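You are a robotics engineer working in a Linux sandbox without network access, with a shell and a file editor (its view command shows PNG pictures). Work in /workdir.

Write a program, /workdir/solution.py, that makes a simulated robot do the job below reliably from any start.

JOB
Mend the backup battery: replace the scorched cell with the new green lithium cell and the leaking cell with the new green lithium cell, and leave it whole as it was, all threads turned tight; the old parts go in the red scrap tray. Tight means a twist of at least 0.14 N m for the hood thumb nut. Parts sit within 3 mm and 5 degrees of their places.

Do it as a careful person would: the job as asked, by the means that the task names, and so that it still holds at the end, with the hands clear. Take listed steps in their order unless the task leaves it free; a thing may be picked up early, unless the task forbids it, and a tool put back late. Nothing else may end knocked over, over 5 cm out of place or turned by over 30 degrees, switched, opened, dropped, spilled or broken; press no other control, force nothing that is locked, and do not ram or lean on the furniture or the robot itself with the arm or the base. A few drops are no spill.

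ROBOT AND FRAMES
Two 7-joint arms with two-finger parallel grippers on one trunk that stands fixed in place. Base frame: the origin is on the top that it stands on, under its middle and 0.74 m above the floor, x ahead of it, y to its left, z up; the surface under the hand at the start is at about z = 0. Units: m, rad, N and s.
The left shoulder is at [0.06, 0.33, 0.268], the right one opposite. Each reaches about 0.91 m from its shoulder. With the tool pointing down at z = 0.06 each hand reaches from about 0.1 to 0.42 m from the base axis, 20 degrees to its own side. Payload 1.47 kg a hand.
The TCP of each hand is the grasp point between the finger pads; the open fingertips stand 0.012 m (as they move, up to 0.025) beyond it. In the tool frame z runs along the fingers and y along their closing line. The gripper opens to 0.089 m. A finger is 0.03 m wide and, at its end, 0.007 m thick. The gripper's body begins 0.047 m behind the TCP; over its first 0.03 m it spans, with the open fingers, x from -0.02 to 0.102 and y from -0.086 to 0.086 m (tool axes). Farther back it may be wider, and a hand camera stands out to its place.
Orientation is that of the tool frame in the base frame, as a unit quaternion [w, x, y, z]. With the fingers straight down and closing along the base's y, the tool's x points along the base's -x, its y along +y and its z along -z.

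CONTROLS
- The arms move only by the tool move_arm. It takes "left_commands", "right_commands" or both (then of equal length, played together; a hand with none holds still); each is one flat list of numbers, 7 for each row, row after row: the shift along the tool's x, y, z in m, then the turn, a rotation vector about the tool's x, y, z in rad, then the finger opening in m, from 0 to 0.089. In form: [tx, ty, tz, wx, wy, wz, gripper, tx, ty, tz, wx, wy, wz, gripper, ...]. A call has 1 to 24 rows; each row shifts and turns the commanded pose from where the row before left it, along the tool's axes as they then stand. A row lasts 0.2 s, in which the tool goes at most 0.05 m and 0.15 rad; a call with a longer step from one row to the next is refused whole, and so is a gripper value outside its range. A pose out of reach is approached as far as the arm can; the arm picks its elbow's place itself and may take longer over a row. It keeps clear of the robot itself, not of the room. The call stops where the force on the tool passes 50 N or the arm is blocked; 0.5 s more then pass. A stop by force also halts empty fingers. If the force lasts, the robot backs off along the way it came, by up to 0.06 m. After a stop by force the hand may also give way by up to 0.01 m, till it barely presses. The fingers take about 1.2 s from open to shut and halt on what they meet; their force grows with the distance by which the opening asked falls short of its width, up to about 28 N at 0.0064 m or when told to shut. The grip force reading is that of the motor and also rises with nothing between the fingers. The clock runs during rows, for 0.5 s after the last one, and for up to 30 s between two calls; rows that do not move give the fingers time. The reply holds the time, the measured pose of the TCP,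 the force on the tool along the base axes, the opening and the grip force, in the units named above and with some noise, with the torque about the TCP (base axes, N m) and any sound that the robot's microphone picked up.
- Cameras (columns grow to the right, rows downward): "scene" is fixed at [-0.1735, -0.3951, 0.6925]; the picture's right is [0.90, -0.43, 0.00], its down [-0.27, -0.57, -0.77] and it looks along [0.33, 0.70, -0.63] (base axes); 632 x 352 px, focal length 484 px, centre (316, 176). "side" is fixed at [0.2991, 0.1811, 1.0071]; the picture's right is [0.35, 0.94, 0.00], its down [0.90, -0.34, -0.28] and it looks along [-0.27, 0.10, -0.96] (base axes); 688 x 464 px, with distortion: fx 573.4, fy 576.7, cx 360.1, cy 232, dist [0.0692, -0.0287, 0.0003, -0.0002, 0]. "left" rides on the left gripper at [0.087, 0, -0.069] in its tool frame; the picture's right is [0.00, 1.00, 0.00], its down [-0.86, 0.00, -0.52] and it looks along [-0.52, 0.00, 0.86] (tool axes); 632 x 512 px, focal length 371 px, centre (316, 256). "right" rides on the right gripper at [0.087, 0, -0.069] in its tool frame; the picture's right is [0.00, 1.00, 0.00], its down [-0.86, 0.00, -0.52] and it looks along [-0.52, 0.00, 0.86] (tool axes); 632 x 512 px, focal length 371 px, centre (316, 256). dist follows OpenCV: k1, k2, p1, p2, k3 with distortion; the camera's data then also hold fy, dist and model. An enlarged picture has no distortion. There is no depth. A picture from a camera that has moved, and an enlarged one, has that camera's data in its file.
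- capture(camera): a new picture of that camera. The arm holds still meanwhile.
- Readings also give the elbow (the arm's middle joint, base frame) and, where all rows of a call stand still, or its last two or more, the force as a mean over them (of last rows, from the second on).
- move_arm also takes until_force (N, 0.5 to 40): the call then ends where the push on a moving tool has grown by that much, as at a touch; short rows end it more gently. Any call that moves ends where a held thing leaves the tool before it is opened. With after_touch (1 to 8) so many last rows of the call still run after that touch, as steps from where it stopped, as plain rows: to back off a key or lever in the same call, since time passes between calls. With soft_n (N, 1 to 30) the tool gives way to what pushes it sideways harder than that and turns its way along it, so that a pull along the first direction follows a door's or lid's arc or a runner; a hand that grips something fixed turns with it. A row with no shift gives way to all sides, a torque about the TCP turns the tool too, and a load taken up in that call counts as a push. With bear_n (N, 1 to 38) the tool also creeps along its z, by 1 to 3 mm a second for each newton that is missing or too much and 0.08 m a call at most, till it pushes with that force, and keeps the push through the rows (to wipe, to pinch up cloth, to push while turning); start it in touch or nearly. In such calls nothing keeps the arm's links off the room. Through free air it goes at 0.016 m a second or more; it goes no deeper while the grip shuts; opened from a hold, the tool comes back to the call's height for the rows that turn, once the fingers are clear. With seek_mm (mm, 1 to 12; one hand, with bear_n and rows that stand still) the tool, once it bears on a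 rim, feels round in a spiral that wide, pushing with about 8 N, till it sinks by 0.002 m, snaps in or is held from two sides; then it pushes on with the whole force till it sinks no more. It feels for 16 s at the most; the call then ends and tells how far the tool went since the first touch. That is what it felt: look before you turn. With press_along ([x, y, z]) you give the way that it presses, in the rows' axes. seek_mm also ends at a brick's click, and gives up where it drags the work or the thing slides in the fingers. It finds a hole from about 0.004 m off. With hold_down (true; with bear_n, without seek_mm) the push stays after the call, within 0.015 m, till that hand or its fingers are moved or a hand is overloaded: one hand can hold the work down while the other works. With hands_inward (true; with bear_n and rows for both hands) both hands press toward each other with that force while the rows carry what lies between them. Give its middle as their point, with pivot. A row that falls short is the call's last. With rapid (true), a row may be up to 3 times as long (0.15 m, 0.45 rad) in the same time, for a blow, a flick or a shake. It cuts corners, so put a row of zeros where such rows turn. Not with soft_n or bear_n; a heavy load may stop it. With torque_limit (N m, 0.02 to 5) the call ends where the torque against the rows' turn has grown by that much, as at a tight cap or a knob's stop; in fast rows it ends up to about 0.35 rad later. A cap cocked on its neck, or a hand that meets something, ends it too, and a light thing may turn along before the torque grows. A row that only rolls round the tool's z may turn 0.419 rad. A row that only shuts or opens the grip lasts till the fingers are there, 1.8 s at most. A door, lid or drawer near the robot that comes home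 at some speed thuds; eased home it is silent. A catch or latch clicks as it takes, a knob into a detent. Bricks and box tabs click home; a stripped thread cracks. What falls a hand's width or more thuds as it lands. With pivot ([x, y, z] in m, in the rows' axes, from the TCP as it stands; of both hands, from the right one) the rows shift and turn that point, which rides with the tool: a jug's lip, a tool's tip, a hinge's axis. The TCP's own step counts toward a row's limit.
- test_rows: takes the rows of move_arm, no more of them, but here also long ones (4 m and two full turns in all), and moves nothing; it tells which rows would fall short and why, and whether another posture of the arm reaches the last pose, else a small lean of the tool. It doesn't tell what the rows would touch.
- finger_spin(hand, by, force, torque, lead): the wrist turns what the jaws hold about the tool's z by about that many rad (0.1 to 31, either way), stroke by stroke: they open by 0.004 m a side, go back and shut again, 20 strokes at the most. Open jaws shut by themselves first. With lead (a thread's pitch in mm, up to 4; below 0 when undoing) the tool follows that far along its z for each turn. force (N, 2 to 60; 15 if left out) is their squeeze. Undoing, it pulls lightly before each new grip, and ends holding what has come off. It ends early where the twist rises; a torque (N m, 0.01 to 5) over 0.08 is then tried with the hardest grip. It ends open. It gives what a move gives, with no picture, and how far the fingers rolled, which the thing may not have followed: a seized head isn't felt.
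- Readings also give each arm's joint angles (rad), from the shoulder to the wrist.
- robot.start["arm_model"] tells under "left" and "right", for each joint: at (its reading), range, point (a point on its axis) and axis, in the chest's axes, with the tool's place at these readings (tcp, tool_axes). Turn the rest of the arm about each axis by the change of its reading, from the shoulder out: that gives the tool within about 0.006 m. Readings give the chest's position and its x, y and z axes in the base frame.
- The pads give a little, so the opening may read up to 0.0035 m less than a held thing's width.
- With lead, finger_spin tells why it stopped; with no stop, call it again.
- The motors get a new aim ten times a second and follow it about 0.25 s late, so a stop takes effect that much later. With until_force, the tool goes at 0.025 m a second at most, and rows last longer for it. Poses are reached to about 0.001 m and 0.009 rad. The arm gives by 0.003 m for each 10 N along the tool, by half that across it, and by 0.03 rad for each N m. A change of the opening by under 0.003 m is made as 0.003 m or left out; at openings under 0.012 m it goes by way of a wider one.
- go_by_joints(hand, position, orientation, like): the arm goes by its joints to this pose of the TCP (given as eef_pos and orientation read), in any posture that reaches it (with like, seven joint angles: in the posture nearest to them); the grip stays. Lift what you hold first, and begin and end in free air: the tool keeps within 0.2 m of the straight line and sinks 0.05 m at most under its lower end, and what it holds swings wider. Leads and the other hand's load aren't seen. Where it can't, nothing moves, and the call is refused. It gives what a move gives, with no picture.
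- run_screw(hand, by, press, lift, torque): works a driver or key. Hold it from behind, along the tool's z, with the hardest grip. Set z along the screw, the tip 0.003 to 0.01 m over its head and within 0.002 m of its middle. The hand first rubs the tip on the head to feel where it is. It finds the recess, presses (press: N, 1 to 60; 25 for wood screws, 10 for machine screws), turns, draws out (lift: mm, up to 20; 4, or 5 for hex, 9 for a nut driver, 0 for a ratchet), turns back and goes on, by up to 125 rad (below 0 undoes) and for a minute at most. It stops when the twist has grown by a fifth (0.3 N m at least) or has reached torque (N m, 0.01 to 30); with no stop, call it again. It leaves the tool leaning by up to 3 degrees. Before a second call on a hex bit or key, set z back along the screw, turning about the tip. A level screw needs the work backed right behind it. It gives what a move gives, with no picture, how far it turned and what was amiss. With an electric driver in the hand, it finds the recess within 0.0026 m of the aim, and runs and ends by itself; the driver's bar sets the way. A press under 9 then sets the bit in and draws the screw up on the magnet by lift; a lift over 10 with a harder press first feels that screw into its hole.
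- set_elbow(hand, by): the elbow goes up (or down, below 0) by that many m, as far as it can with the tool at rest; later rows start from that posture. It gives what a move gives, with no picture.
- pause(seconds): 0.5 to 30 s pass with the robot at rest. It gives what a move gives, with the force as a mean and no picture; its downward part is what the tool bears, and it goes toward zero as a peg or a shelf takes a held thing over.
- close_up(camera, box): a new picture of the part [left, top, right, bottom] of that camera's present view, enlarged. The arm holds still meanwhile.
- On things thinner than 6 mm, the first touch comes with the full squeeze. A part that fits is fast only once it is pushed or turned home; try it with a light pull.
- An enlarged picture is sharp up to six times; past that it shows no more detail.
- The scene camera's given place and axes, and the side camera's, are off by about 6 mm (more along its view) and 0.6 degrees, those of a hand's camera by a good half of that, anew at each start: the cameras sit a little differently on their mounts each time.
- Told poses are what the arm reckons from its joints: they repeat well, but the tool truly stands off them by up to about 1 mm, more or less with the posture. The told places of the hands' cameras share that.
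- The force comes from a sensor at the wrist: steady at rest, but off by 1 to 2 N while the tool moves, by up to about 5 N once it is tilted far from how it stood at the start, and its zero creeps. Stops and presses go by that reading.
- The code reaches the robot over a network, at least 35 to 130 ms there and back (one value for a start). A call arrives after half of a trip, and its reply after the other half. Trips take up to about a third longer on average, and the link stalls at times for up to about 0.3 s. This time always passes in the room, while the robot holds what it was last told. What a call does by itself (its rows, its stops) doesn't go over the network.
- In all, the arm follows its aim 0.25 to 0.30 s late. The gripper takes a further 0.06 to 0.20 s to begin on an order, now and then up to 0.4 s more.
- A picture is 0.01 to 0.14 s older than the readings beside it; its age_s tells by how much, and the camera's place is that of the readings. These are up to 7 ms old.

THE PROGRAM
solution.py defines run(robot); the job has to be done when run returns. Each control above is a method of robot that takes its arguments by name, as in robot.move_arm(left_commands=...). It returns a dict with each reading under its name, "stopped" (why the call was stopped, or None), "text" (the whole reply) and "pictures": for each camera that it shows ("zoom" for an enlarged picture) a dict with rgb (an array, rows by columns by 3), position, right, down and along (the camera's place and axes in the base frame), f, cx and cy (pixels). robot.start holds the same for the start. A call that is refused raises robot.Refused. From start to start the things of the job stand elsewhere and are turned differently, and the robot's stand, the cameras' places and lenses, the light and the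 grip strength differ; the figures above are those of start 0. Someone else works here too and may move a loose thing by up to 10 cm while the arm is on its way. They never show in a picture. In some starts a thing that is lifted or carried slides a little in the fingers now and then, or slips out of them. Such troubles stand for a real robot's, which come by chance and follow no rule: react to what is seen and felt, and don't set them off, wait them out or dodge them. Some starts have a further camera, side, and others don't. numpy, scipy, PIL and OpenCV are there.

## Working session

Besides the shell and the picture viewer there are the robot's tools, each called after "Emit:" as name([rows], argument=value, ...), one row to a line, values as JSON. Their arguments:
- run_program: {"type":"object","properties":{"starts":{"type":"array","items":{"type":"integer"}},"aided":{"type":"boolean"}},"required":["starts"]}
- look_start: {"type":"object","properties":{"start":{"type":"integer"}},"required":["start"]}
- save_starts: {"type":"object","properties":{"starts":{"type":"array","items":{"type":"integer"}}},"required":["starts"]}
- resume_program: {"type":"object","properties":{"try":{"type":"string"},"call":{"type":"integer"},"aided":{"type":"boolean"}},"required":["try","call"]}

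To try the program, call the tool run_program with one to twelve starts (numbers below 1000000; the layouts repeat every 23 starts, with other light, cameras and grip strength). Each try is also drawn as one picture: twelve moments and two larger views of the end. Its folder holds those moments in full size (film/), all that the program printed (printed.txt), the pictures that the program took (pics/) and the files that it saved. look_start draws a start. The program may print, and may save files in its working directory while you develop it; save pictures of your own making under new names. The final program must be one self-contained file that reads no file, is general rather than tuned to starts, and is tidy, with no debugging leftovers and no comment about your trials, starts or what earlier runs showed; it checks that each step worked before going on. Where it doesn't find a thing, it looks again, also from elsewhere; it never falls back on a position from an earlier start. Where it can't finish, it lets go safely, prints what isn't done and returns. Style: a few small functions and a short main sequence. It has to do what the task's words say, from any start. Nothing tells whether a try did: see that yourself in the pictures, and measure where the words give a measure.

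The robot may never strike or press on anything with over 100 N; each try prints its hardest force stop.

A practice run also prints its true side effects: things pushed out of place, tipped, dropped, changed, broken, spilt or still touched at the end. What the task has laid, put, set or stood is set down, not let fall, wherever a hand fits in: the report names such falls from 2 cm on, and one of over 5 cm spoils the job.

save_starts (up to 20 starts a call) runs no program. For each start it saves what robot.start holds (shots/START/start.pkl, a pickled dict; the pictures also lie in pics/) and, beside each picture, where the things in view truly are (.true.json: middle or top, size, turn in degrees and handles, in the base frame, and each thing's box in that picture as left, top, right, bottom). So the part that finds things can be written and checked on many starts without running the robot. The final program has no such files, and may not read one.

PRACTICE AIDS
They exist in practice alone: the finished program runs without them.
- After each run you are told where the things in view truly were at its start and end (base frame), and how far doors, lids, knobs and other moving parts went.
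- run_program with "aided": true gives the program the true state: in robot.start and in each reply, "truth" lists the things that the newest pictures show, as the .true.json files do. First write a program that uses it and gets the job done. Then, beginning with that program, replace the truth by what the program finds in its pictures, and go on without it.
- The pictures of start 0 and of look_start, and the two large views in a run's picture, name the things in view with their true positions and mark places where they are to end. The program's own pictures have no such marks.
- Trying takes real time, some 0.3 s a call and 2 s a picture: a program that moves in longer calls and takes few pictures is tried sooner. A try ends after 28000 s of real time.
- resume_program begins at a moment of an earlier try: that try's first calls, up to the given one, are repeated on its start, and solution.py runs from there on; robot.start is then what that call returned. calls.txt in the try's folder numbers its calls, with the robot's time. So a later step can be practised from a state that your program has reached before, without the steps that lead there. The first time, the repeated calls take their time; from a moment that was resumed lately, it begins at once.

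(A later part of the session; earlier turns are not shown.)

```bash
cd /workdir && wc -l src/*.py && cat src/a_motion.py src/b_vision.py
```

```text
  186 src/a_motion.py
  220 src/b_vision.py
  300 src/c_room.py
  319 src/d_work.py
  366 src/e_job.py
 1391 total
import contextlib
import functools
import itertools

import cv2
import numpy as np
from scipy.ndimage import maximum_filter1d
from scipy.optimize import least_squares
from scipy.spatial import ConvexHull
from scipy.spatial.transform import Rotation

SHOULDER, MAST = np.array([0.06, 0.33]), np.zeros(2)
ROOMY = 0.20
WIDE, HIGH, MOST_ROLL = 0.089, 0.34, 2.65
DOWN = np.diag([-1.0, 1.0, -1.0, 1.0])
inv, norm = np.linalg.inv, np.linalg.norm


class Trouble(Exception):
    """A step did not work."""


class OutOfReach(Trouble):
    """The hand cannot get at a part."""


def shift(x=0.0, y=0.0, z=0.0):
    pose = np.eye(4)
    pose[:3, 3] = x, y, z
    return pose


def turn(x=0.0, y=0.0, z=0.0):
    pose = np.eye(4)
    pose[:3, :3] = Rotation.from_rotvec([x, y, z]).as_matrix()
    return pose


def from_step(step):
    return shift(*step[:3]) @ turn(*step[3:6])


def to_step(pose):
    return np.r_[pose[:3, 3], Rotation.from_matrix(pose[:3, :3]).as_rotvec()]


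def apply(pose, points):
    return points @ pose[:3, :3].T + pose[:3, 3]


def yaw_of(pose):
    return np.arctan2(-pose[..., 0, 1], pose[..., 1, 1])


def tool_pose(position, yaw, tilt=0.0):
    """Fingers down, camera looking along yaw; a positive tilt lowers the camera's side."""
    return shift(*position) @ turn(z=yaw) @ turn(y=-tilt) @ DOWN


def bearing(point):
    return np.arctan2(point[..., 1] - SHOULDER[1], point[..., 0] - SHOULDER[0])


def radius(point, centre=SHOULDER):
    return norm(point[..., :2] - centre, axis=-1)


def wrist(pose):
    return pose[..., :3, 3] - 0.3 * pose[..., :3, 2]


def wrist_roll(pose):
    """The hand's yaw against the arm's bearing; the wrist cannot pass through zero."""
    return (bearing(wrist(pose)) - yaw_of(pose)) % (2 * np.pi)


def awkwardness(pose):
    """How far the wrist is rolled from its middle; far more where it comes too near the arm's column."""
    too_near = radius(wrist(pose)) < 0.12 + 0.18 * norm(pose[..., :2, 2], axis=-1)
    return abs(wrist_roll(pose) - np.pi) + 10 * too_near


def spins(pose, count):
    return [pose @ turn(z=2 * np.pi * k / count) for k in range(count)]


def route(start, goal, height):
    """Poses up to that height, round the mast and the arm's column, and down to the goal."""
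    ends = [wrist(start), wrist(goal)]
    leans = [turn(z=-yaw_of(pose)) @ shift(*-pose[:3, 3]) @ pose for pose in (start, goal)]
    lean = to_step(inv(leans[0]) @ leans[1])
    length = norm(ends[1][:2] - ends[0][:2])
    count = int(max(length / 0.05, abs(wrist_roll(goal) - wrist_roll(start)) / 0.5, norm(lean) / 0.3)) + 1
    poses = []
    for t in np.linspace(0, 1, count + 1):
        point = (1 - t) * ends[0][:2] + t * ends[1][:2]
        for centre in (MAST, SHOULDER):
            least = min(ROOMY, radius(ends[0], centre) + 3 * t * length, radius(ends[1], centre) + 3 * (1 - t) * length)
            point = centre + (point - centre) * max(1, least / radius(point, centre))
        yaw = bearing(point) - (1 - t) * wrist_roll(start) - t * wrist_roll(goal)
        attitude = turn(z=yaw) @ leans[0] @ from_step(t * lean)
        poses.append(shift(*point - wrist(attitude)[:2], height) @ attitude)
    return poses + [goal]


class Arm:
    """Moves one arm to absolute poses and keeps track of its commanded pose."""

    def __init__(self, robot, side):
        self.robot, self.side, self.reply = robot, side, robot.start
        self.aim, self.opening = self.pose(), WIDE

    def read(self, name):
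        return np.array(self.reply[f"{self.side}_{name}"])

    def pose(self):
        w, x, y, z = self.read("orientation")
        return from_step(np.r_[self.read("eef_pos"), Rotation.from_quat([x, y, z, w]).as_rotvec()])

    def commands(self, steps):
        return {f"{self.side}_commands": [float(v) for step in steps for v in (*step, self.opening)]}

    def send(self, steps, trust=0.0, **limits):
        """Plays rows; returns why they stopped, or None."""
        for first in range(0, len(steps), 24):
            self.reply = self.robot.move_arm(**self.commands(steps[first:first + 24]), **limits)
            for step in steps[first:first + 24]:
                self.aim = self.aim @ from_step(step)
            miss = to_step(inv(self.aim) @ self.pose())
            if self.reply["stopped"] or norm(miss[:3]) > 0.006:
                self.aim = self.pose()
                return self.reply["stopped"] or "out of reach"
            self.aim = self.aim @ from_step(trust * miss)
        return None

    def move(self, poses, pace=0.045, trust=0.4, **limits):
        steps, here = [], self.aim
        for pose in poses:
            whole = to_step(inv(here) @ pose)
            count = int(max(norm(whole[:3]) / pace, norm(whole[3:]) / 0.14)) + 1
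            back = turn(*-whole[3:] / count)[:3, :3]
            steps += [np.r_[np.linalg.matrix_power(back, k) @ whole[:3], whole[3:]] / count for k in range(count)]
            here = pose
        return self.send(steps, trust, **limits)

    def reaches(self, poses):
        steps = [to_step(inv(a) @ b) for a, b in zip([self.aim] + poses, poses)]
        return "every row is in reach" in self.robot.test_rows(**self.commands(steps))["text"]

    def fingers(self, opening):
        self.opening = opening
        self.send([np.zeros(6)])
        return float(self.read("gripper_width"))

    def straighten(self):
        """Brings the elbow back up over the line from the shoulder to the hand."""
        if abs(np.sin(self.read("joint angles")[2])) > 0.5:
            self.reply = self.robot.set_elbow(hand=self.side, by=0.3)

    def take_posture(self, pose, joints):
        """Goes to the pose in the posture nearest to these angles; needs free air round the hand."""
        x, y, z, w = Rotation.from_matrix(pose[:3, :3]).as_quat().tolist()
        self.reply = self.robot.go_by_joints(hand=self.side, position=pose[:3, 3].tolist(), orientation=[w, x, y, z],
                                             like=list(map(float, joints)))
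        self.aim = self.pose()

    def unfold(self):
        """Goes up, and turns a wound-up wrist or a twisted shoulder back."""
        self.move([shift(z=max(0, HIGH - self.aim[2, 3])) @ self.aim])
        joints, rest = self.read("joint angles"), tool_pose((0.25, 0.45, 0.38), np.pi)
        if abs(joints[6]) > 2.2:
            self.move([self.aim @ turn(z=0.4 * joints[6])])
        if abs(joints[0]) > 2 or abs(joints[2]) > 1.2 or abs(joints[4]) > 2 or joints[5] < 0:
            self.move(route(self.aim, rest, 0.38))
            self.take_posture(rest, [-0.56, -0.8, 0, 2.3, 0, 1.6, -0.56])

    def swing_aside(self):
        """Leans the elbow to the side on which the folded arm can pass its own column."""
        joints = self.read("joint angles")
        if joints[2] > -0.1:
            self.take_posture(self.aim, joints + (joints[2] + 0.3) * np.array([0.7, 0, -1, 0, -1, 0, 0.7]))

    def felt(self):
        """Mean force and torque at rest."""
        self.send([np.zeros(6)] * 2)
        return np.r_[self.read("contact_force"), self.read("ft_torque")]


# Colour classes: least and greatest log(red/green), log(green/blue) and log brightness.
COLOURS = {
    "wood": ((0.11, 0.245, -2.0), (0.23, 0.415, 2.0)),
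    "grey": ((-0.08, -0.04, -0.45), (0.10, 0.20, 2.0)),
    "dark": ((-0.20, -0.15, -5.0), (0.20, 0.22, -0.4)),
    "black": ((-0.3, -0.3, -5.0), (0.5, 0.7, -0.35)),
    "green": ((-2.0, 0.18, -3.0), (-0.12, 1.0, 2.0)),
    "red": ((0.45, -0.25, -3.0), (2.5, 0.35, 2.0)),
    "brass": ((0.05, 0.55, -3.0), (0.75, 2.0, 2.0)),
    "not wood": ((0.07, 0.19, -5.0), (0.28, 0.48, 2.0)),
}
WOOD = np.array([0.17, 0.33, 0.0], np.float32)
BINS, UP = 8, (0, 0, 1)
rng = np.random.default_rng(0)


def marks_at(points, tangents, normals, colour=None, bulge=0.0):
    """Rows of place, direction, facing, outline offset and picture layer (-1 for an edge)."""
    layer = BINS + list(COLOURS).index(colour) if colour else -1
    return np.hstack([*np.broadcast_arrays(points, tangents, normals), np.full((len(points), 2), (bulge, layer))])


def circle(size, z=0.0, colour=None, wall=False, count=24):
    angles = np.arange(count) * 2 * np.pi / count
    out = np.c_[np.cos(angles), np.sin(angles), 0 * angles]
    return marks_at(out * size + (0, 0, z), np.cross(UP, out), out if wall else UP, colour)


def line(a, b, colour=None, bulge=0.0, count=12):
    return marks_at(np.linspace(a, b, count + 2)[1:-1], np.subtract(b, a), UP, colour, bulge)


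def rectangle(length, width, z=0.0, colour=None):
    corners = np.array([(1, 1, 2), (1, -1, 2), (-1, -1, 2), (-1, 1, 2)]) * (length, width, z) / 2
    return np.vstack([line(a, b, colour, count=int(6 + 70 * norm(a - b))) for a, b in zip(corners, np.roll(corners, 1, 0))])


def walls(size, top, bottom, colour=None):
    return np.vstack([line((0, 0, top), (0, 0, bottom), colour, bulge, 8) for bulge in (size, -size)])


def bands(size, heights, colour=None, count=12):
    return np.vstack([circle(size, z, colour, True, count) for z in heights])


def moved(marks, *offset):
    return marks + np.r_[offset, np.zeros(8)]


def beneath(*marks):
    return np.vstack(marks) * np.where(np.arange(11) == 8, -1, 1)


def pair(marks, spacing):
    return np.vstack([moved(marks, x, 0, 0) for x in (-spacing, spacing)])


def box(low, high, step=0.006):
    """Points on the faces of a box."""
    axes = [np.linspace(a, b, int(abs(b - a) / step) + 2) for a, b in zip(low, high)]
    points = np.stack(np.meshgrid(*axes), -1).reshape(-1, 3)
    return points[(np.isclose(points, low) | np.isclose(points, high)).any(1)]


def finger_reach(opening):
    return np.interp(opening, [0.02, 0.04, 0.055, 0.07, WIDE], [0.0253, 0.0243, 0.0221, 0.0189, 0.0125])


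def finger_boxes(opening):
    tip = finger_reach(opening)
    return [box((-0.015, side * (opening / 2 + inner), tip - back), (0.015, side * (opening / 2 + outer), tip - front))
            for side in (-1, 1)
            for inner, outer, front, back in ((0, 0.007, 0, 0.022), (0, 0.013, 0.022, 0.06), (0.005, 0.042, 0.045, 0.075))]


@functools.cache
def hand_points(opening):
    """Points on the fingers, their knuckles, the gripper's body, the camera and the wrist."""
    knuckles = 0.052 + 0.38 * opening
    return np.vstack([*finger_boxes(opening), box((-0.02, -knuckles, -0.077), (0.02, knuckles, -0.04)),
                      box((-0.02, -0.055, -0.077), (0.04, 0.055, -0.047)), box((0.04, -0.023, -0.105), (0.118, 0.023, -0.052)),
                      box((-0.06, -0.048, -0.33), (0.048, 0.048, -0.077), 0.015)])


@functools.cache
def hand_corners(opening):
    return hand_points(opening)[ConvexHull(hand_points(opening)).vertices]


def chroma(rgb):
    light = np.log(cv2.GaussianBlur(rgb.astype(np.float32), (0, 0), 1.0) + 6)
    return cv2.transform(light, np.array([(1, -1, 0), (0, 1, -1), (0, 1, 0)], np.float32))


def wood_colour(pictures):
    pixels = np.vstack([chroma(picture["rgb"])[::4, ::4].reshape(-1, 3) for picture in pictures])
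    return np.median(pixels[(abs(pixels[:, :2] - (0.17, 0.4)) < (0.22, 0.2)).all(1)], 0)


def edge_layers(rgb):
    """How clearly an edge of each direction runs through each pixel, from 0 to 1."""
    smooth = cv2.GaussianBlur(rgb.astype(np.float32), (0, 0), 0.9)
    gx, gy = (cv2.Sobel(smooth, -1, *order) / 8 for order in ((1, 0), (0, 1)))
    xx, xy, yy = (cv2.transform(a * b, np.ones((1, 3))) for a, b in ((gx, gx), (gx, gy), (gy, gy)))
    nearby = cv2.blur(cv2.dilate(xx + yy, np.ones((5, 5))), (5, 5)) + (1.5 + 0.025 * smooth[..., 1]) ** 2
    angles = np.arange(BINS, dtype=np.float32) * np.float32(2 * np.pi / BINS)
    layers = [np.maximum((xx - yy) * np.cos(a) + 2 * xy * np.sin(a), 0) / nearby for a in angles]
    return [0.8 * layer + 0.6 * cv2.GaussianBlur(layer, (0, 0), 3) for layer in layers]


class View:
    """A picture of the hand's camera, as layers of edges and colours; these are 0 only where the view is blocked."""
    mount, calibrated, FULL = np.eye(4), False, 180

    def __init__(self, picture, wood, hidden=()):
        self.told = shift(*picture["position"])
        self.told[:3, :3] = np.c_[picture["right"], picture["down"], picture["along"]]
        self.focal, self.centre = float(picture["f"]), np.float32([picture["cx"], picture["cy"]]) - 0.5
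        self.rgb, self.cast = picture["rgb"], wood - WOOD
        colour = chroma(self.rgb) - self.cast
        masks = {name: cv2.inRange(colour, *limits) / np.float32(255) for name, limits in COLOURS.items()}
        masks["brass"][self.rgb[..., 0] > 250] = 1
        masks = [cv2.blur(1 - mask if name.startswith("not") else mask, (3, 3)) for name, mask in masks.items()]
        self.layers = np.array([np.uint8(1.5 + View.FULL * layer) for layer in edge_layers(self.rgb) + masks])
        blind = np.pad(np.zeros(np.subtract(colour.shape[:2], 4), np.uint8), 2, constant_values=1)
        for points in hidden:
            cv2.fillConvexPoly(blind, cv2.convexHull(self.project(points).astype(np.int32)), 1)
        self.layers[:, cv2.dilate(blind, np.ones((5, 5))) > 0] = 0

    def shows(self, colour):
        return np.uint8(self.layers[BINS + list(COLOURS).index(colour)] > View.FULL / 2)

    def pixels(self, x, y, z):
        scale = self.focal / np.maximum(z, 0.005)
        return x * scale + self.centre[0], y * scale + self.centre[1]

    def project(self, points):
        return np.stack(self.pixels(*np.moveaxis(apply(inv(self.told @ View.mount), points), -1, 0)), -1)

    def sample(self, points):
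        """The colours at these points; NaN where the view is blocked."""
        colour = np.where(self.layers[0, ..., None], chroma(self.rgb) - self.cast, np.nan)
        return cv2.remap(colour, np.float32(self.project(points)[None]), None, cv2.INTER_LINEAR, borderMode=cv2.BORDER_REPLICATE)[0]

    def match(self, marks, poses):
        """How well each mark shows at each pose, and how much it counts there."""
        seen, marks = np.float32(inv(self.told @ View.mount) @ poses)[:, :3].swapaxes(0, 1), np.float32(marks.T)
        point, tangent, normal = (seen[..., :3] @ marks[i:i + 3] for i in (0, 3, 6))
        point += seen[..., 3:]
        across = point[[1, 2, 0]] * tangent[[2, 0, 1]] - point[[2, 0, 1]] * tangent[[1, 2, 0]]
        height, width = self.layers.shape[1:]
        column, row = self.pixels(*point + across * (marks[9] / norm(across, axis=0)))
        direction = np.int32(np.arctan2(across[1], across[0]) * (BINS / np.pi) + BINS + 0.5) % BINS
        row = row.clip(0, height - 1) + height * np.where(marks[10] < 0, np.float32(direction), marks[10])
        value = cv2.remap(self.layers.reshape(-1, width), column.clip(0, width - 1), row, cv2.INTER_LINEAR)
        facing = (-3 * (normal * point).sum(0) / norm(point, axis=0)).clip(np.float32(marks[9] != 0), 1)
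        return (np.float32(value) - 1) / View.FULL, facing * (value > 0)


def score(marks, views, poses):
    """Geometric mean of how well the edges and each of the colours show, for each pose."""
    layers = np.unique(marks[:, 10])
    groups = np.float32(marks[:, 10:] == layers)
    shown, counted = 0, 0.04 * len(views) * groups.sum(0)
    for view in views:
        value, weight = view.match(marks, poses)
        shown, counted = shown + (value * weight) @ groups, counted + weight @ groups
    shares = np.where(layers < 0, 1, groups.sum(0) / max(1, (marks[:, 10] >= 0).sum()))
    return np.exp(np.log(0.03 + shown / counted) @ shares / shares.sum())


def best_of(marks, views, poses, count):
    scores = np.concatenate([score(marks, views, poses[i:i + 200]) for i in range(0, len(poses), 200)])
    return np.argsort(-scores)[:count]


def fit(marks, views, guess, spread, tries=600):
    """The best pose within the spread (shifts and turns in the guess's axes) and its score."""
    def poses(steps):
        result = np.tile(np.eye(4), (len(steps), 1, 1))
        result[:, :3, 3], result[:, :3, :3] = steps[:, :3], Rotation.from_rotvec(steps[:, 3:]).as_matrix()
        return guess @ result

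    spread = np.array(spread)
    steps = rng.uniform(-1, 1, (tries, 6)) * rng.uniform(0, 1, (tries, 1)) ** 0.5 * spread
    steps[0] = 0
    steps = steps[best_of(marks, views, poses(steps), 40)]
    scores = score(marks, views, poses(steps))
    for _ in range(150):
        a, b, leader = steps[rng.permutation(40)], steps[rng.permutation(40)], np.argsort(-scores)[rng.integers(8, size=40)]
        trial = (steps + rng.uniform(0.3, 1, (40, 1)) * (steps[leader] - steps) + 0.6 * (a - b)).clip(-spread, spread)
        fresh = score(marks, views, poses(trial))
        steps[fresh > scores], scores = trial[fresh > scores], np.maximum(fresh, scores)
        if np.ptp(scores) < 0.001:
            break
    return poses(steps)[scores.argmax()], scores.max()


def calibrate(views, nuts):
    """Finds how the camera sits on its mount, from two nuts seen in many views."""
    values = np.r_[np.zeros(6), np.ravel(nuts)]
    for reach in (0.014, 0.004):
        View.mount, sights = from_step(values), []
        for view, i in itertools.product(views, (6, 9)):
            pose, quality = fit(NUT, [view], shift(*values[i:i + 3]), [reach] * 3 + [0] * 3, 2500)
            if quality > 0.55:
                sights.append((view, i, view.project(pose[:3, 3])))

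        def misses(trial):
            View.mount = from_step(trial)
            pixels = [view.project(trial[i:i + 3]) - pixel for view, i, pixel in sights]
            return np.r_[np.ravel(pixels) / 0.4, trial[:6] / 0.006, (trial[8::3] - NUT_TOP) / 0.0006]

        values = least_squares(misses, values, x_scale=0.001, loss="soft_l1").x
    if len(sights) < 8 or np.percentile(abs(misses(values)), 80) > 2.5:
        raise Trouble("the views of the battery do not agree")
    View.calibrated = True
    note("calibrated", len(sights), values[:6] * 1000, np.percentile(abs(misses(values)), [50, 80, 100]), norm(values[6:8] - values[9:11]))
```

```bash
cd /workdir && cat src/c_room.py
```

```text
# The parts, each in its own frame: origin in the middle of its top, x along its length.
STUD, NUT_TOP, SOCKETS, PITCH, THREAD = 0.074, 0.107, (-0.045, -0.015, 0.015, 0.045), 0.0008, 0.005
NUT = np.vstack([circle(0.0109, count=32), circle(0.0024, count=32), circle(0.007, colour="brass", count=12),
                 bands(0.0109, [0, -0.009], count=24), bands(0.0105, [-0.0045], "brass"), walls(0.0109, 0, -0.009),
                 beneath(circle(0.0109, -0.009, count=32), circle(0.0058, -0.013, count=12), circle(0.0024, -0.013, count=32),
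                         circle(0.0085, -0.009, "brass", count=12))])
HOOD = np.vstack([rectangle(0.176, 0.052), pair(circle(0.003, count=10), STUD), rectangle(0.168, 0.044, colour="grey"),
                  beneath(rectangle(0.176, 0.052, -0.023), pair(circle(0.003, -0.002, count=10), STUD),
                          rectangle(0.14, 0.02, -0.002, "grey"))])
BOARD = np.vstack([rectangle(0.168, 0.038), pair(circle(0.005, 0.0144, count=16), STUD),
                   rectangle(0.16, 0.032, colour="red"), circle(0.006, 0.012, "dark", count=8),
                   beneath(rectangle(0.168, 0.038, -0.0016), rectangle(0.16, 0.032, -0.0016, "red"),
                           *(pair(circle(0.004, -0.002, count=12), x) for x in SOCKETS[2:]))])
CELL_TOP = np.vstack([circle(0.0072, -0.0006), circle(0.0036, count=12)])
CELL = np.vstack([CELL_TOP, walls(0.0092, -0.001, -0.065), bands(0.0092, [-0.0008, -0.065])])
PLUS_END = np.vstack([bands(0.0092, [-0.003, -0.0085]), bands(0.0092, [-0.0018], "green"), bands(0.0092, [-0.0058], "black")])
NEW_CELL = np.vstack([CELL, PLUS_END, bands(0.0092, [-0.012, -0.028, -0.044, -0.061], "green")])
OLD_CELL = np.vstack([CELL, circle(0.0082, -0.0008, "green", count=12),
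                      bands(0.0092, [-0.005, -0.02, -0.04, -0.06], "not wood")])
BASE = np.vstack([rectangle(0.176, 0.064, 0.008), rectangle(0.168, 0.058, 0.008, "dark")])
STUDS = pair(np.vstack([walls(0.0025, NUT_TOP, 0.095), circle(0.0023, NUT_TOP, count=10)]), STUD)
TRAY = np.vstack([rectangle(0.11, 0.13), rectangle(0.09, 0.11, -0.01, "red")])
HOLDER = np.vstack([rectangle(0.1, 0.06, -0.014), pair(circle(0.0125, count=16), 0.024), rectangle(0.09, 0.03, -0.014, "dark")])


def block(length, width, bottom, top=0.0):
    return box((-length / 2, -width / 2, bottom), (length / 2, width / 2, top), 0.004)


# kind: marks, body, height of the grip, width between the fingers, depth to which it is threaded on or in
KINDS = {
    "nut": (NUT, [block(0.02, 0.02, -0.013)], 0.0005, 0.022, 0.008),
    "hood": (HOOD, [block(0.176, 0.052, -0.023)], -0.009, 0.052, 0.016),
    "board": (BOARD, [block(0.168, 0.038, -0.003), block(0.16, 0.02, 0, 0.015)], 0.0135, 0.022, 0.031),
    "new cell": (NEW_CELL, [block(0.016, 0.016, -0.065)], -0.011, 0.0184, 0.017),
    "old cell": (OLD_CELL, [block(0.016, 0.016, -0.065)], -0.011, 0.0184, 0.017),
    "battery": (BASE, [block(0.176, 0.064, 0, 0.008), block(0.12, 0.028, 0, 0.027), STUDS[:, :3]], 0.085, 0.052, 0),
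    "tray": (TRAY, [block(0.11, 0.13, -0.026, -0.022), TRAY[TRAY[:, 10] < 0, :3]], 0, 0, 0),
    "holder": (HOLDER, [block(0.1, 0.06, -0.02, -0.014), block(0.072, 0.024, -0.02)], 0, 0, 0),
}


class Part:
    """A thing of the job. Its seat is its pose in the battery, if it has one."""

    def __init__(self, kind, seat=None):
        self.kind, self.seat, self.mounted, self.lost = kind, seat, seat is not None, False
        self.pose = self.last = None
        self.marks, body, self.hold, self.width, self.entry = KINDS[kind]
        self.body = np.vstack(body)
        self.low, self.high = self.body.min(0), self.body.max(0)
        self.shape = kind.split()[-1]
        self.round, self.cell = self.shape in ("nut", "cell"), self.shape == "cell"
        self.centre, self.upright = (self.low + self.high) / 2, shift(z=-self.low[2])
        self.flipped = shift(z=self.high[2]) @ turn(y=np.pi)
        self.lying = shift(-self.centre[2], 0, self.width / 2) @ turn(y=np.pi / 2)
        self.rests = [self.upright] + {"cell": [shift(z=0.071), self.lying, self.lying], "nut": [self.lying, self.flipped],
                                       "hood": [self.flipped], "board": [self.flipped]}.get(self.shape, [])

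    def lose(self):
        self.pose, self.last, self.lost = None, self.pose, True

    def fallen(self):
        return self.lost and self.entry > 0 and not self.mounted

    def middle(self, pose):
        return apply(pose, self.centre)

    def span(self, grip):
        """The width between the fingers in this grip: a part may also be held by its ends, or from its underside."""
        size = self.high - self.low
        return size[2] if abs(grip[1, 2]) > 0.7 else size[1] if grip[2, 2] > 0 and not self.round else self.width

    def tool_at(self, pose, grip):
        """The tool's pose with the part held there, raised a little if the hand would touch the bench."""
        tool = pose @ inv(grip)
        lowest = (tool[..., 2, :3] @ hand_corners(self.span(grip)).T).min(-1) + tool[..., 2, 3]
        tool[..., 2, 3] += np.clip(0.002 - lowest, 0, 0.017)
        return tool

    def covers(self, point, margin=0.0):
        inside = apply(inv(self.pose), point)
        return (inside > self.low - margin).all() and (inside < self.high + margin).all()

    def spread(self, pose, sideways, upward, turning):
        """The search range in the part's own axes, for a part that rests on something level."""
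        level = abs(pose[2, :3])
        return np.r_[sideways + level * (upward - sideways), level * turning * (not self.round or level[2] < 0.5)]

    def tumbled(self, views, pose):
        """A part that fell may lie at a slant or the other way up; takes such a pose where it fits clearly better."""
        def refit(guess, spread):
            found, quality = fit(marks, views, guess, spread, 2000)
            note("   tumbled?", quality, found[:3, 2], apply(found, marks[:, :3])[:, 2].min() * 1000)
            return found, quality + 20 * min(0, apply(found, marks[:, :3])[:, 2].min() + 0.001)

        marks, slant = moved(self.marks, *-self.centre), 1.6 if self.shape == "nut" else 0.5
        pose, best = pose @ shift(*self.centre), -1
        for flip in (0,) if self.cell else (0, np.pi):
            level = refit(pose @ turn(x=flip), self.spread(pose, 0.006, 0.014, 0.1))
            for (other, quality), gain in ((level, 0), (refit(level[0], (0.006, 0.006, 0.006, slant, slant, 0.1)), 0.04)):
                if quality > best + gain + 0.008 * flip:
                    pose, best = other, quality
        return pose @ shift(*-self.centre), best


def grow(image, size):
    return cv2.dilate(image, cv2.getStructuringElement(cv2.MORPH_ELLIPSE, (2 * round(size) + 1,) * 2))


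class Room:
    """Heights over the bench: space is free wherever a camera has seen bare wood through it."""
    CORNER, STEP, SHAPE, TALL = np.array([-0.1, -0.5]), 0.004, (190, 310), 0.3
    GRID = np.stack(np.indices(SHAPE), -1) * STEP + CORNER

    def __init__(self, views):
        self.heights = np.full(self.SHAPE, self.TALL, np.float32)
        for view in views:
            wood = cv2.morphologyEx(view.shows("wood"), cv2.MORPH_OPEN, np.ones((5, 5)))
            for z in np.arange(0, min(self.TALL, view.told[2, 3] - 0.05), 0.008):
                pixels = view.project(np.dstack([self.GRID, np.full(self.SHAPE, z)])).astype(np.float32)
                self.heights[(cv2.remap(wood, pixels, None, cv2.INTER_NEAREST) > 0) & (self.heights > z)] = z
        self.heights = cv2.morphologyEx(self.heights, cv2.MORPH_CLOSE, np.ones((3, 3)))
        column = radius(self.GRID) < 0.085
        self.heights[column] = np.minimum(self.heights[column], 0.012)
        self.heights[-4:] = self.heights[radius(self.GRID, MAST) < 0.03] = 1.0

    def cells(self, points):
        index = np.round((points[..., :2] - self.CORNER) / self.STEP).astype(int).clip(0, np.subtract(self.SHAPE, 1))
        return index[..., 0], index[..., 1]

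    def stamp(self, points, heights):
        np.maximum.at(heights, self.cells(points), points[:, 2])
        return heights

    def footprint(self, points, margin):
        return grow(self.stamp(points + (0, 0, 1), 0 * self.heights), margin / self.STEP) > 0

    def agreement(self, points, known, least):
        """Near 1 where these points fill a bump of the map that has bare wood or known parts round it."""
        around = self.footprint(points, 0.012) & ~self.footprint(points, 0.004)
        bare = (self.heights == 0) | self.footprint(known, 0.008)
        return (grow(self.heights, 2)[self.cells(points)] > 0).mean() * (least + (1 - least) * bare[around].mean())

    def search(self, part, marks, views, region, allowed):
        """Likely poses of a part that rests on the bench in that region, or on something if it was lost; best first."""
        places = self.GRID[region & (self.heights > 0) & (self.heights < 0.2) & (radius(self.GRID) < 0.62)]
        poses = np.tile(np.eye(4), (100000 if part.lost else 50000, 1, 1))
        poses[:, :3, :3] = Rotation.from_rotvec(np.outer(rng.uniform(0, 2 * np.pi, len(poses)), UP)).as_matrix()
        poses[:, :2, 3] = rng.choice(places, len(poses)) + rng.uniform(-0.002, 0.002, (len(poses), 2))
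        poses[50000:, 2, 3] = rng.uniform(0, self.heights[self.cells(poses[50000:, :3, 3])])
        poses = poses @ rng.choice(part.rests, len(poses))
        colours = marks[marks[:, 10] >= 0]
        poses = poses[best_of(colours[::len(colours) // 24], views, poses, 4000)]
        seeds = []
        for pose in poses[best_of(marks, views, poses, 1000)]:
            if len(seeds) < 10 and allowed(pose) and all(norm(pose[:3, 3] - seed[:3, 3]) > 0.015 for seed in seeds):
                seeds.append(pose)
        return seeds


class Bench:
    """What is known of the things on the bench."""

    def __init__(self):
        self.battery, self.tray, self.holder = Part("battery"), Part("tray"), Part("holder")
        self.nuts = [Part("nut", shift(x, 0, NUT_TOP)) for x in (-STUD, STUD)]
        self.hood, self.board = Part("hood", shift(z=0.094)), Part("board", shift(z=0.0766))
        self.cells = [Part("old cell", shift(x, 0, 0.075)) for x in SOCKETS]
        self.spares = [Part("new cell"), Part("new cell")]
        self.parts = [self.battery, self.tray, self.holder, self.hood, self.board, *self.nuts, *self.spares, *self.cells]
        self.room = self.home = None
        self.open = np.zeros(Room.SHAPE, bool)

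    def others(self, part):
        """The parts of known place, without this one and what is mounted on it."""
        return [other for other in self.parts
                if other.pose is not None and other is not part and not (other.mounted and part is self.battery)]

    def bodies(self, without):
        return np.vstack([np.zeros((1, 3)), *(apply(part.pose, part.body) for part in self.others(without))])

    def heights(self, without, margin=0.0):
        return grow(self.room.stamp(self.bodies(without), self.room.heights.copy()), margin / Room.STEP)

    def marks(self, part):
        if part is not self.battery:
            return part.marks
        nuts = [nut for nut in self.nuts if nut.mounted]
        covers = [cover for cover in (self.hood, self.board) if cover.mounted][:1]
        cells = [cell for cell in self.cells + self.spares if cell.mounted and not covers]
        return np.vstack([BASE, *[STUDS] * (2 - len(nuts)), *(moved(top.marks, *top.seat[:3, 3]) for top in nuts + covers),
                          *(moved(CELL_TOP, *cell.seat[:3, 3]) for cell in cells)])

    def update(self, part, pose):
        part.pose = pose
        for other in self.parts:
            if other.mounted and part is self.battery:
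                other.pose = pose @ other.seat

    def overlap(self, points, poses, margin, without):
        """How far the points would have to rise to be clear, at each of these poses."""
        heights = self.heights(without, margin)
        return np.array([(heights[self.room.cells(there)] - there[:, 2]).max() for there in (apply(pose, points) for pose in poses)])

    def free_poses(self, part, rest, grip):
        """Poses of a held part on the bare bench, the near, roomy and handy ones first."""
        if not -0.35 > (rest @ inv(grip))[2, 2] or abs((rest @ inv(grip))[2, 1]) > 0.1:
            return []
        bare = self.heights(part) == 0
        for lying in (other for other in self.others(part) if other.pose[2, 2] < 0.7):
            bare &= ~self.room.footprint(apply(lying.pose, lying.body), 0.03)
        clear = cv2.distanceTransform(np.uint8(bare), cv2.DIST_L2, 3) * Room.STEP
        spots = Room.GRID[::3, ::3][(clear[::3, ::3] > 0.03) & (abs(radius(Room.GRID[::3, ::3]) - 0.33) < 0.13)]
        poses = np.array([shift(*spot) @ frame @ rest for frame in spins(turn(z=yaw_of(part.pose)), 16) for spot in spots])
        outline = box(part.low, part.high, 0.02) @ poses[:, :3, :3].swapaxes(1, 2) + poses[:, None, :3, 3]
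        room = clear[self.room.cells(outline)].min(1)
        roll = awkwardness(poses @ inv(grip))
        cost = (norm(poses[:, :2, 3] - part.pose[:2, 3], axis=1) - 5 * np.minimum(room, 0.04) + 0.03 * roll
                + 2 * np.maximum(abs(radius(poses[:, :3, 3]) - 0.31) - 0.07, 0))
        return [poses[i] for i in np.argsort(cost) if room[i] > 0.012 and roll[i] < MOST_ROLL]

    def confirm(self, part, views, least, reach=0.008):
        """Refines a part's pose; tells whether it is still about where it was."""
        pose, quality = fit(self.marks(part), views, part.pose, part.spread(part.pose, reach, 0.002 if len(views) > 1 else 0.0005, 12 * reach))
        part.lost |= bool(0.3 < quality < 0.5 and part.entry and not part.cell and not part.mounted)
        if len(views) > 1 and part.fallen():
            pose, quality = part.tumbled(views, pose)
        if part.kind == "new cell" and pose[2, 2] < 0.5 and len(views) > 1:
            other = pose @ shift(z=-0.0325) @ turn(x=np.pi) @ shift(z=0.0325)
            other = fit(part.marks, views, other, part.spread(other, 0.012, 0.002, 0.1))[0]
            here, there = score(PLUS_END, views, np.array([pose, other]))
            note("polarity", here, there)
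            pose = other if there > max(here, 0.3) else pose
        note("confirm", part.kind, quality, (pose - part.pose)[:3, 3] * 1000, pose[:3, 3], np.degrees(yaw_of(pose)))
        if not part.round and not part.mounted and radius(pose[:3, 3], part.pose[:2, 3]) > 0.003:
            least += 0.17
        if quality > least:
            self.update(part, pose)
        return quality > least

    def find(self, part, views, region, least):
        """Searches that region of the bench for a part."""
        def allowed(pose):
            solid = [other for other in self.others(part) if other.round or not (other is self.holder or part.fallen())]
            return region[self.room.cells(apply(pose, part.body))].mean() > 0.85 and not any(
                other.covers(part.middle(pose), 0.003 + 0.004 * part.lost + 0.009 * (other.kind == part.kind == "nut")) for other in solid)

        marks, reach, known = self.marks(part), 0.01 if part.round else 0.016, self.bodies(part)
        leaning = np.array([0, 0, 0.008, 0.3, 0.2, 0]) * (part.fallen() and not part.round)
        fits = [fit(marks, views, seed, np.maximum(part.spread(seed, reach, 0.003, 0.3), leaning), 300)
                for seed in self.room.search(part, marks, views, region, allowed)]
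        fits = [(pose, quality * self.room.agreement(apply(pose, part.body), known, 0.1 + 0.3 * part.lost) * allowed(pose))
                for pose, quality in fits]
        pose, quality = max(fits, key=lambda found: found[1], default=(None, 0))
        note("find", part.kind, quality, *["(%.0f %.0f %.0f up%.1f: %.2f)" % (*p[:3, 3] * 1000, p[2, 2], q) for p, q in fits])
        if quality > least:
            reverse = part.last is not None and pose[:3, 0] @ part.last[:3, 0] < 0
            self.update(part, pose @ turn(z=np.pi * reverse))
            self.confirm(part, views, 0.28)

    def check(self, part, views):
        """Refines the pose of a part from close views; it has to be where it is expected."""
        if not views or (part.mounted and not self.confirm(self.battery, views, 0.25)):
            raise Trouble("the battery is not where it was")
        if not self.confirm(part, views, 0.25 if part is self.battery else 0.33):
            part.mounted = False
            raise Trouble(f"the {part.kind} is not where it should be")

    def seated(self, part):
        return part.mounted and norm((part.pose - self.battery.pose @ part.seat)[:3, 3]) < 0.003

    def check_seat(self, part, views):
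        """Looks whether a part that seems loose sits on the battery after all."""
        seat = self.battery.pose @ part.seat
        pose, quality = fit(part.marks, views, seat, part.spread(seat, 0.006, 0.006, 0.05))
        note("in seat?", part.kind, quality, (pose - seat)[:3, 3] * 1000)
        if quality > 0.4:
            part.pose, part.mounted = pose, True

    def take_stock(self, views, parts):
        """Maps the bench anew and finds those of the parts that are loose."""
        self.room = Room(views)
        for part in parts:
            if part.seat is not None and not part.mounted and self.battery.pose is not None:
                self.check_seat(part, views)
        loose = [part for part in parts if not part.mounted]
        for part in loose:
            if part.pose is not None and not self.confirm(part, views, 0.42 if part.fallen() else 0.33):
                part.lose()
        for part in loose:
            for region, least in [(self.open, 0.28)] * part.lost + [(np.ones_like(self.open), 0.28 + 0.08 * part.lost)]:
                if part.pose is None:
                    self.find(part, views, region, least)
            if self.battery.pose is None:
                raise Trouble("the battery is not to be seen")
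        self.room.heights[self.room.footprint(self.bodies(None), 0.012)] = 0
        self.open |= grow(np.uint8(self.room.heights == 0), 3) > 0
```

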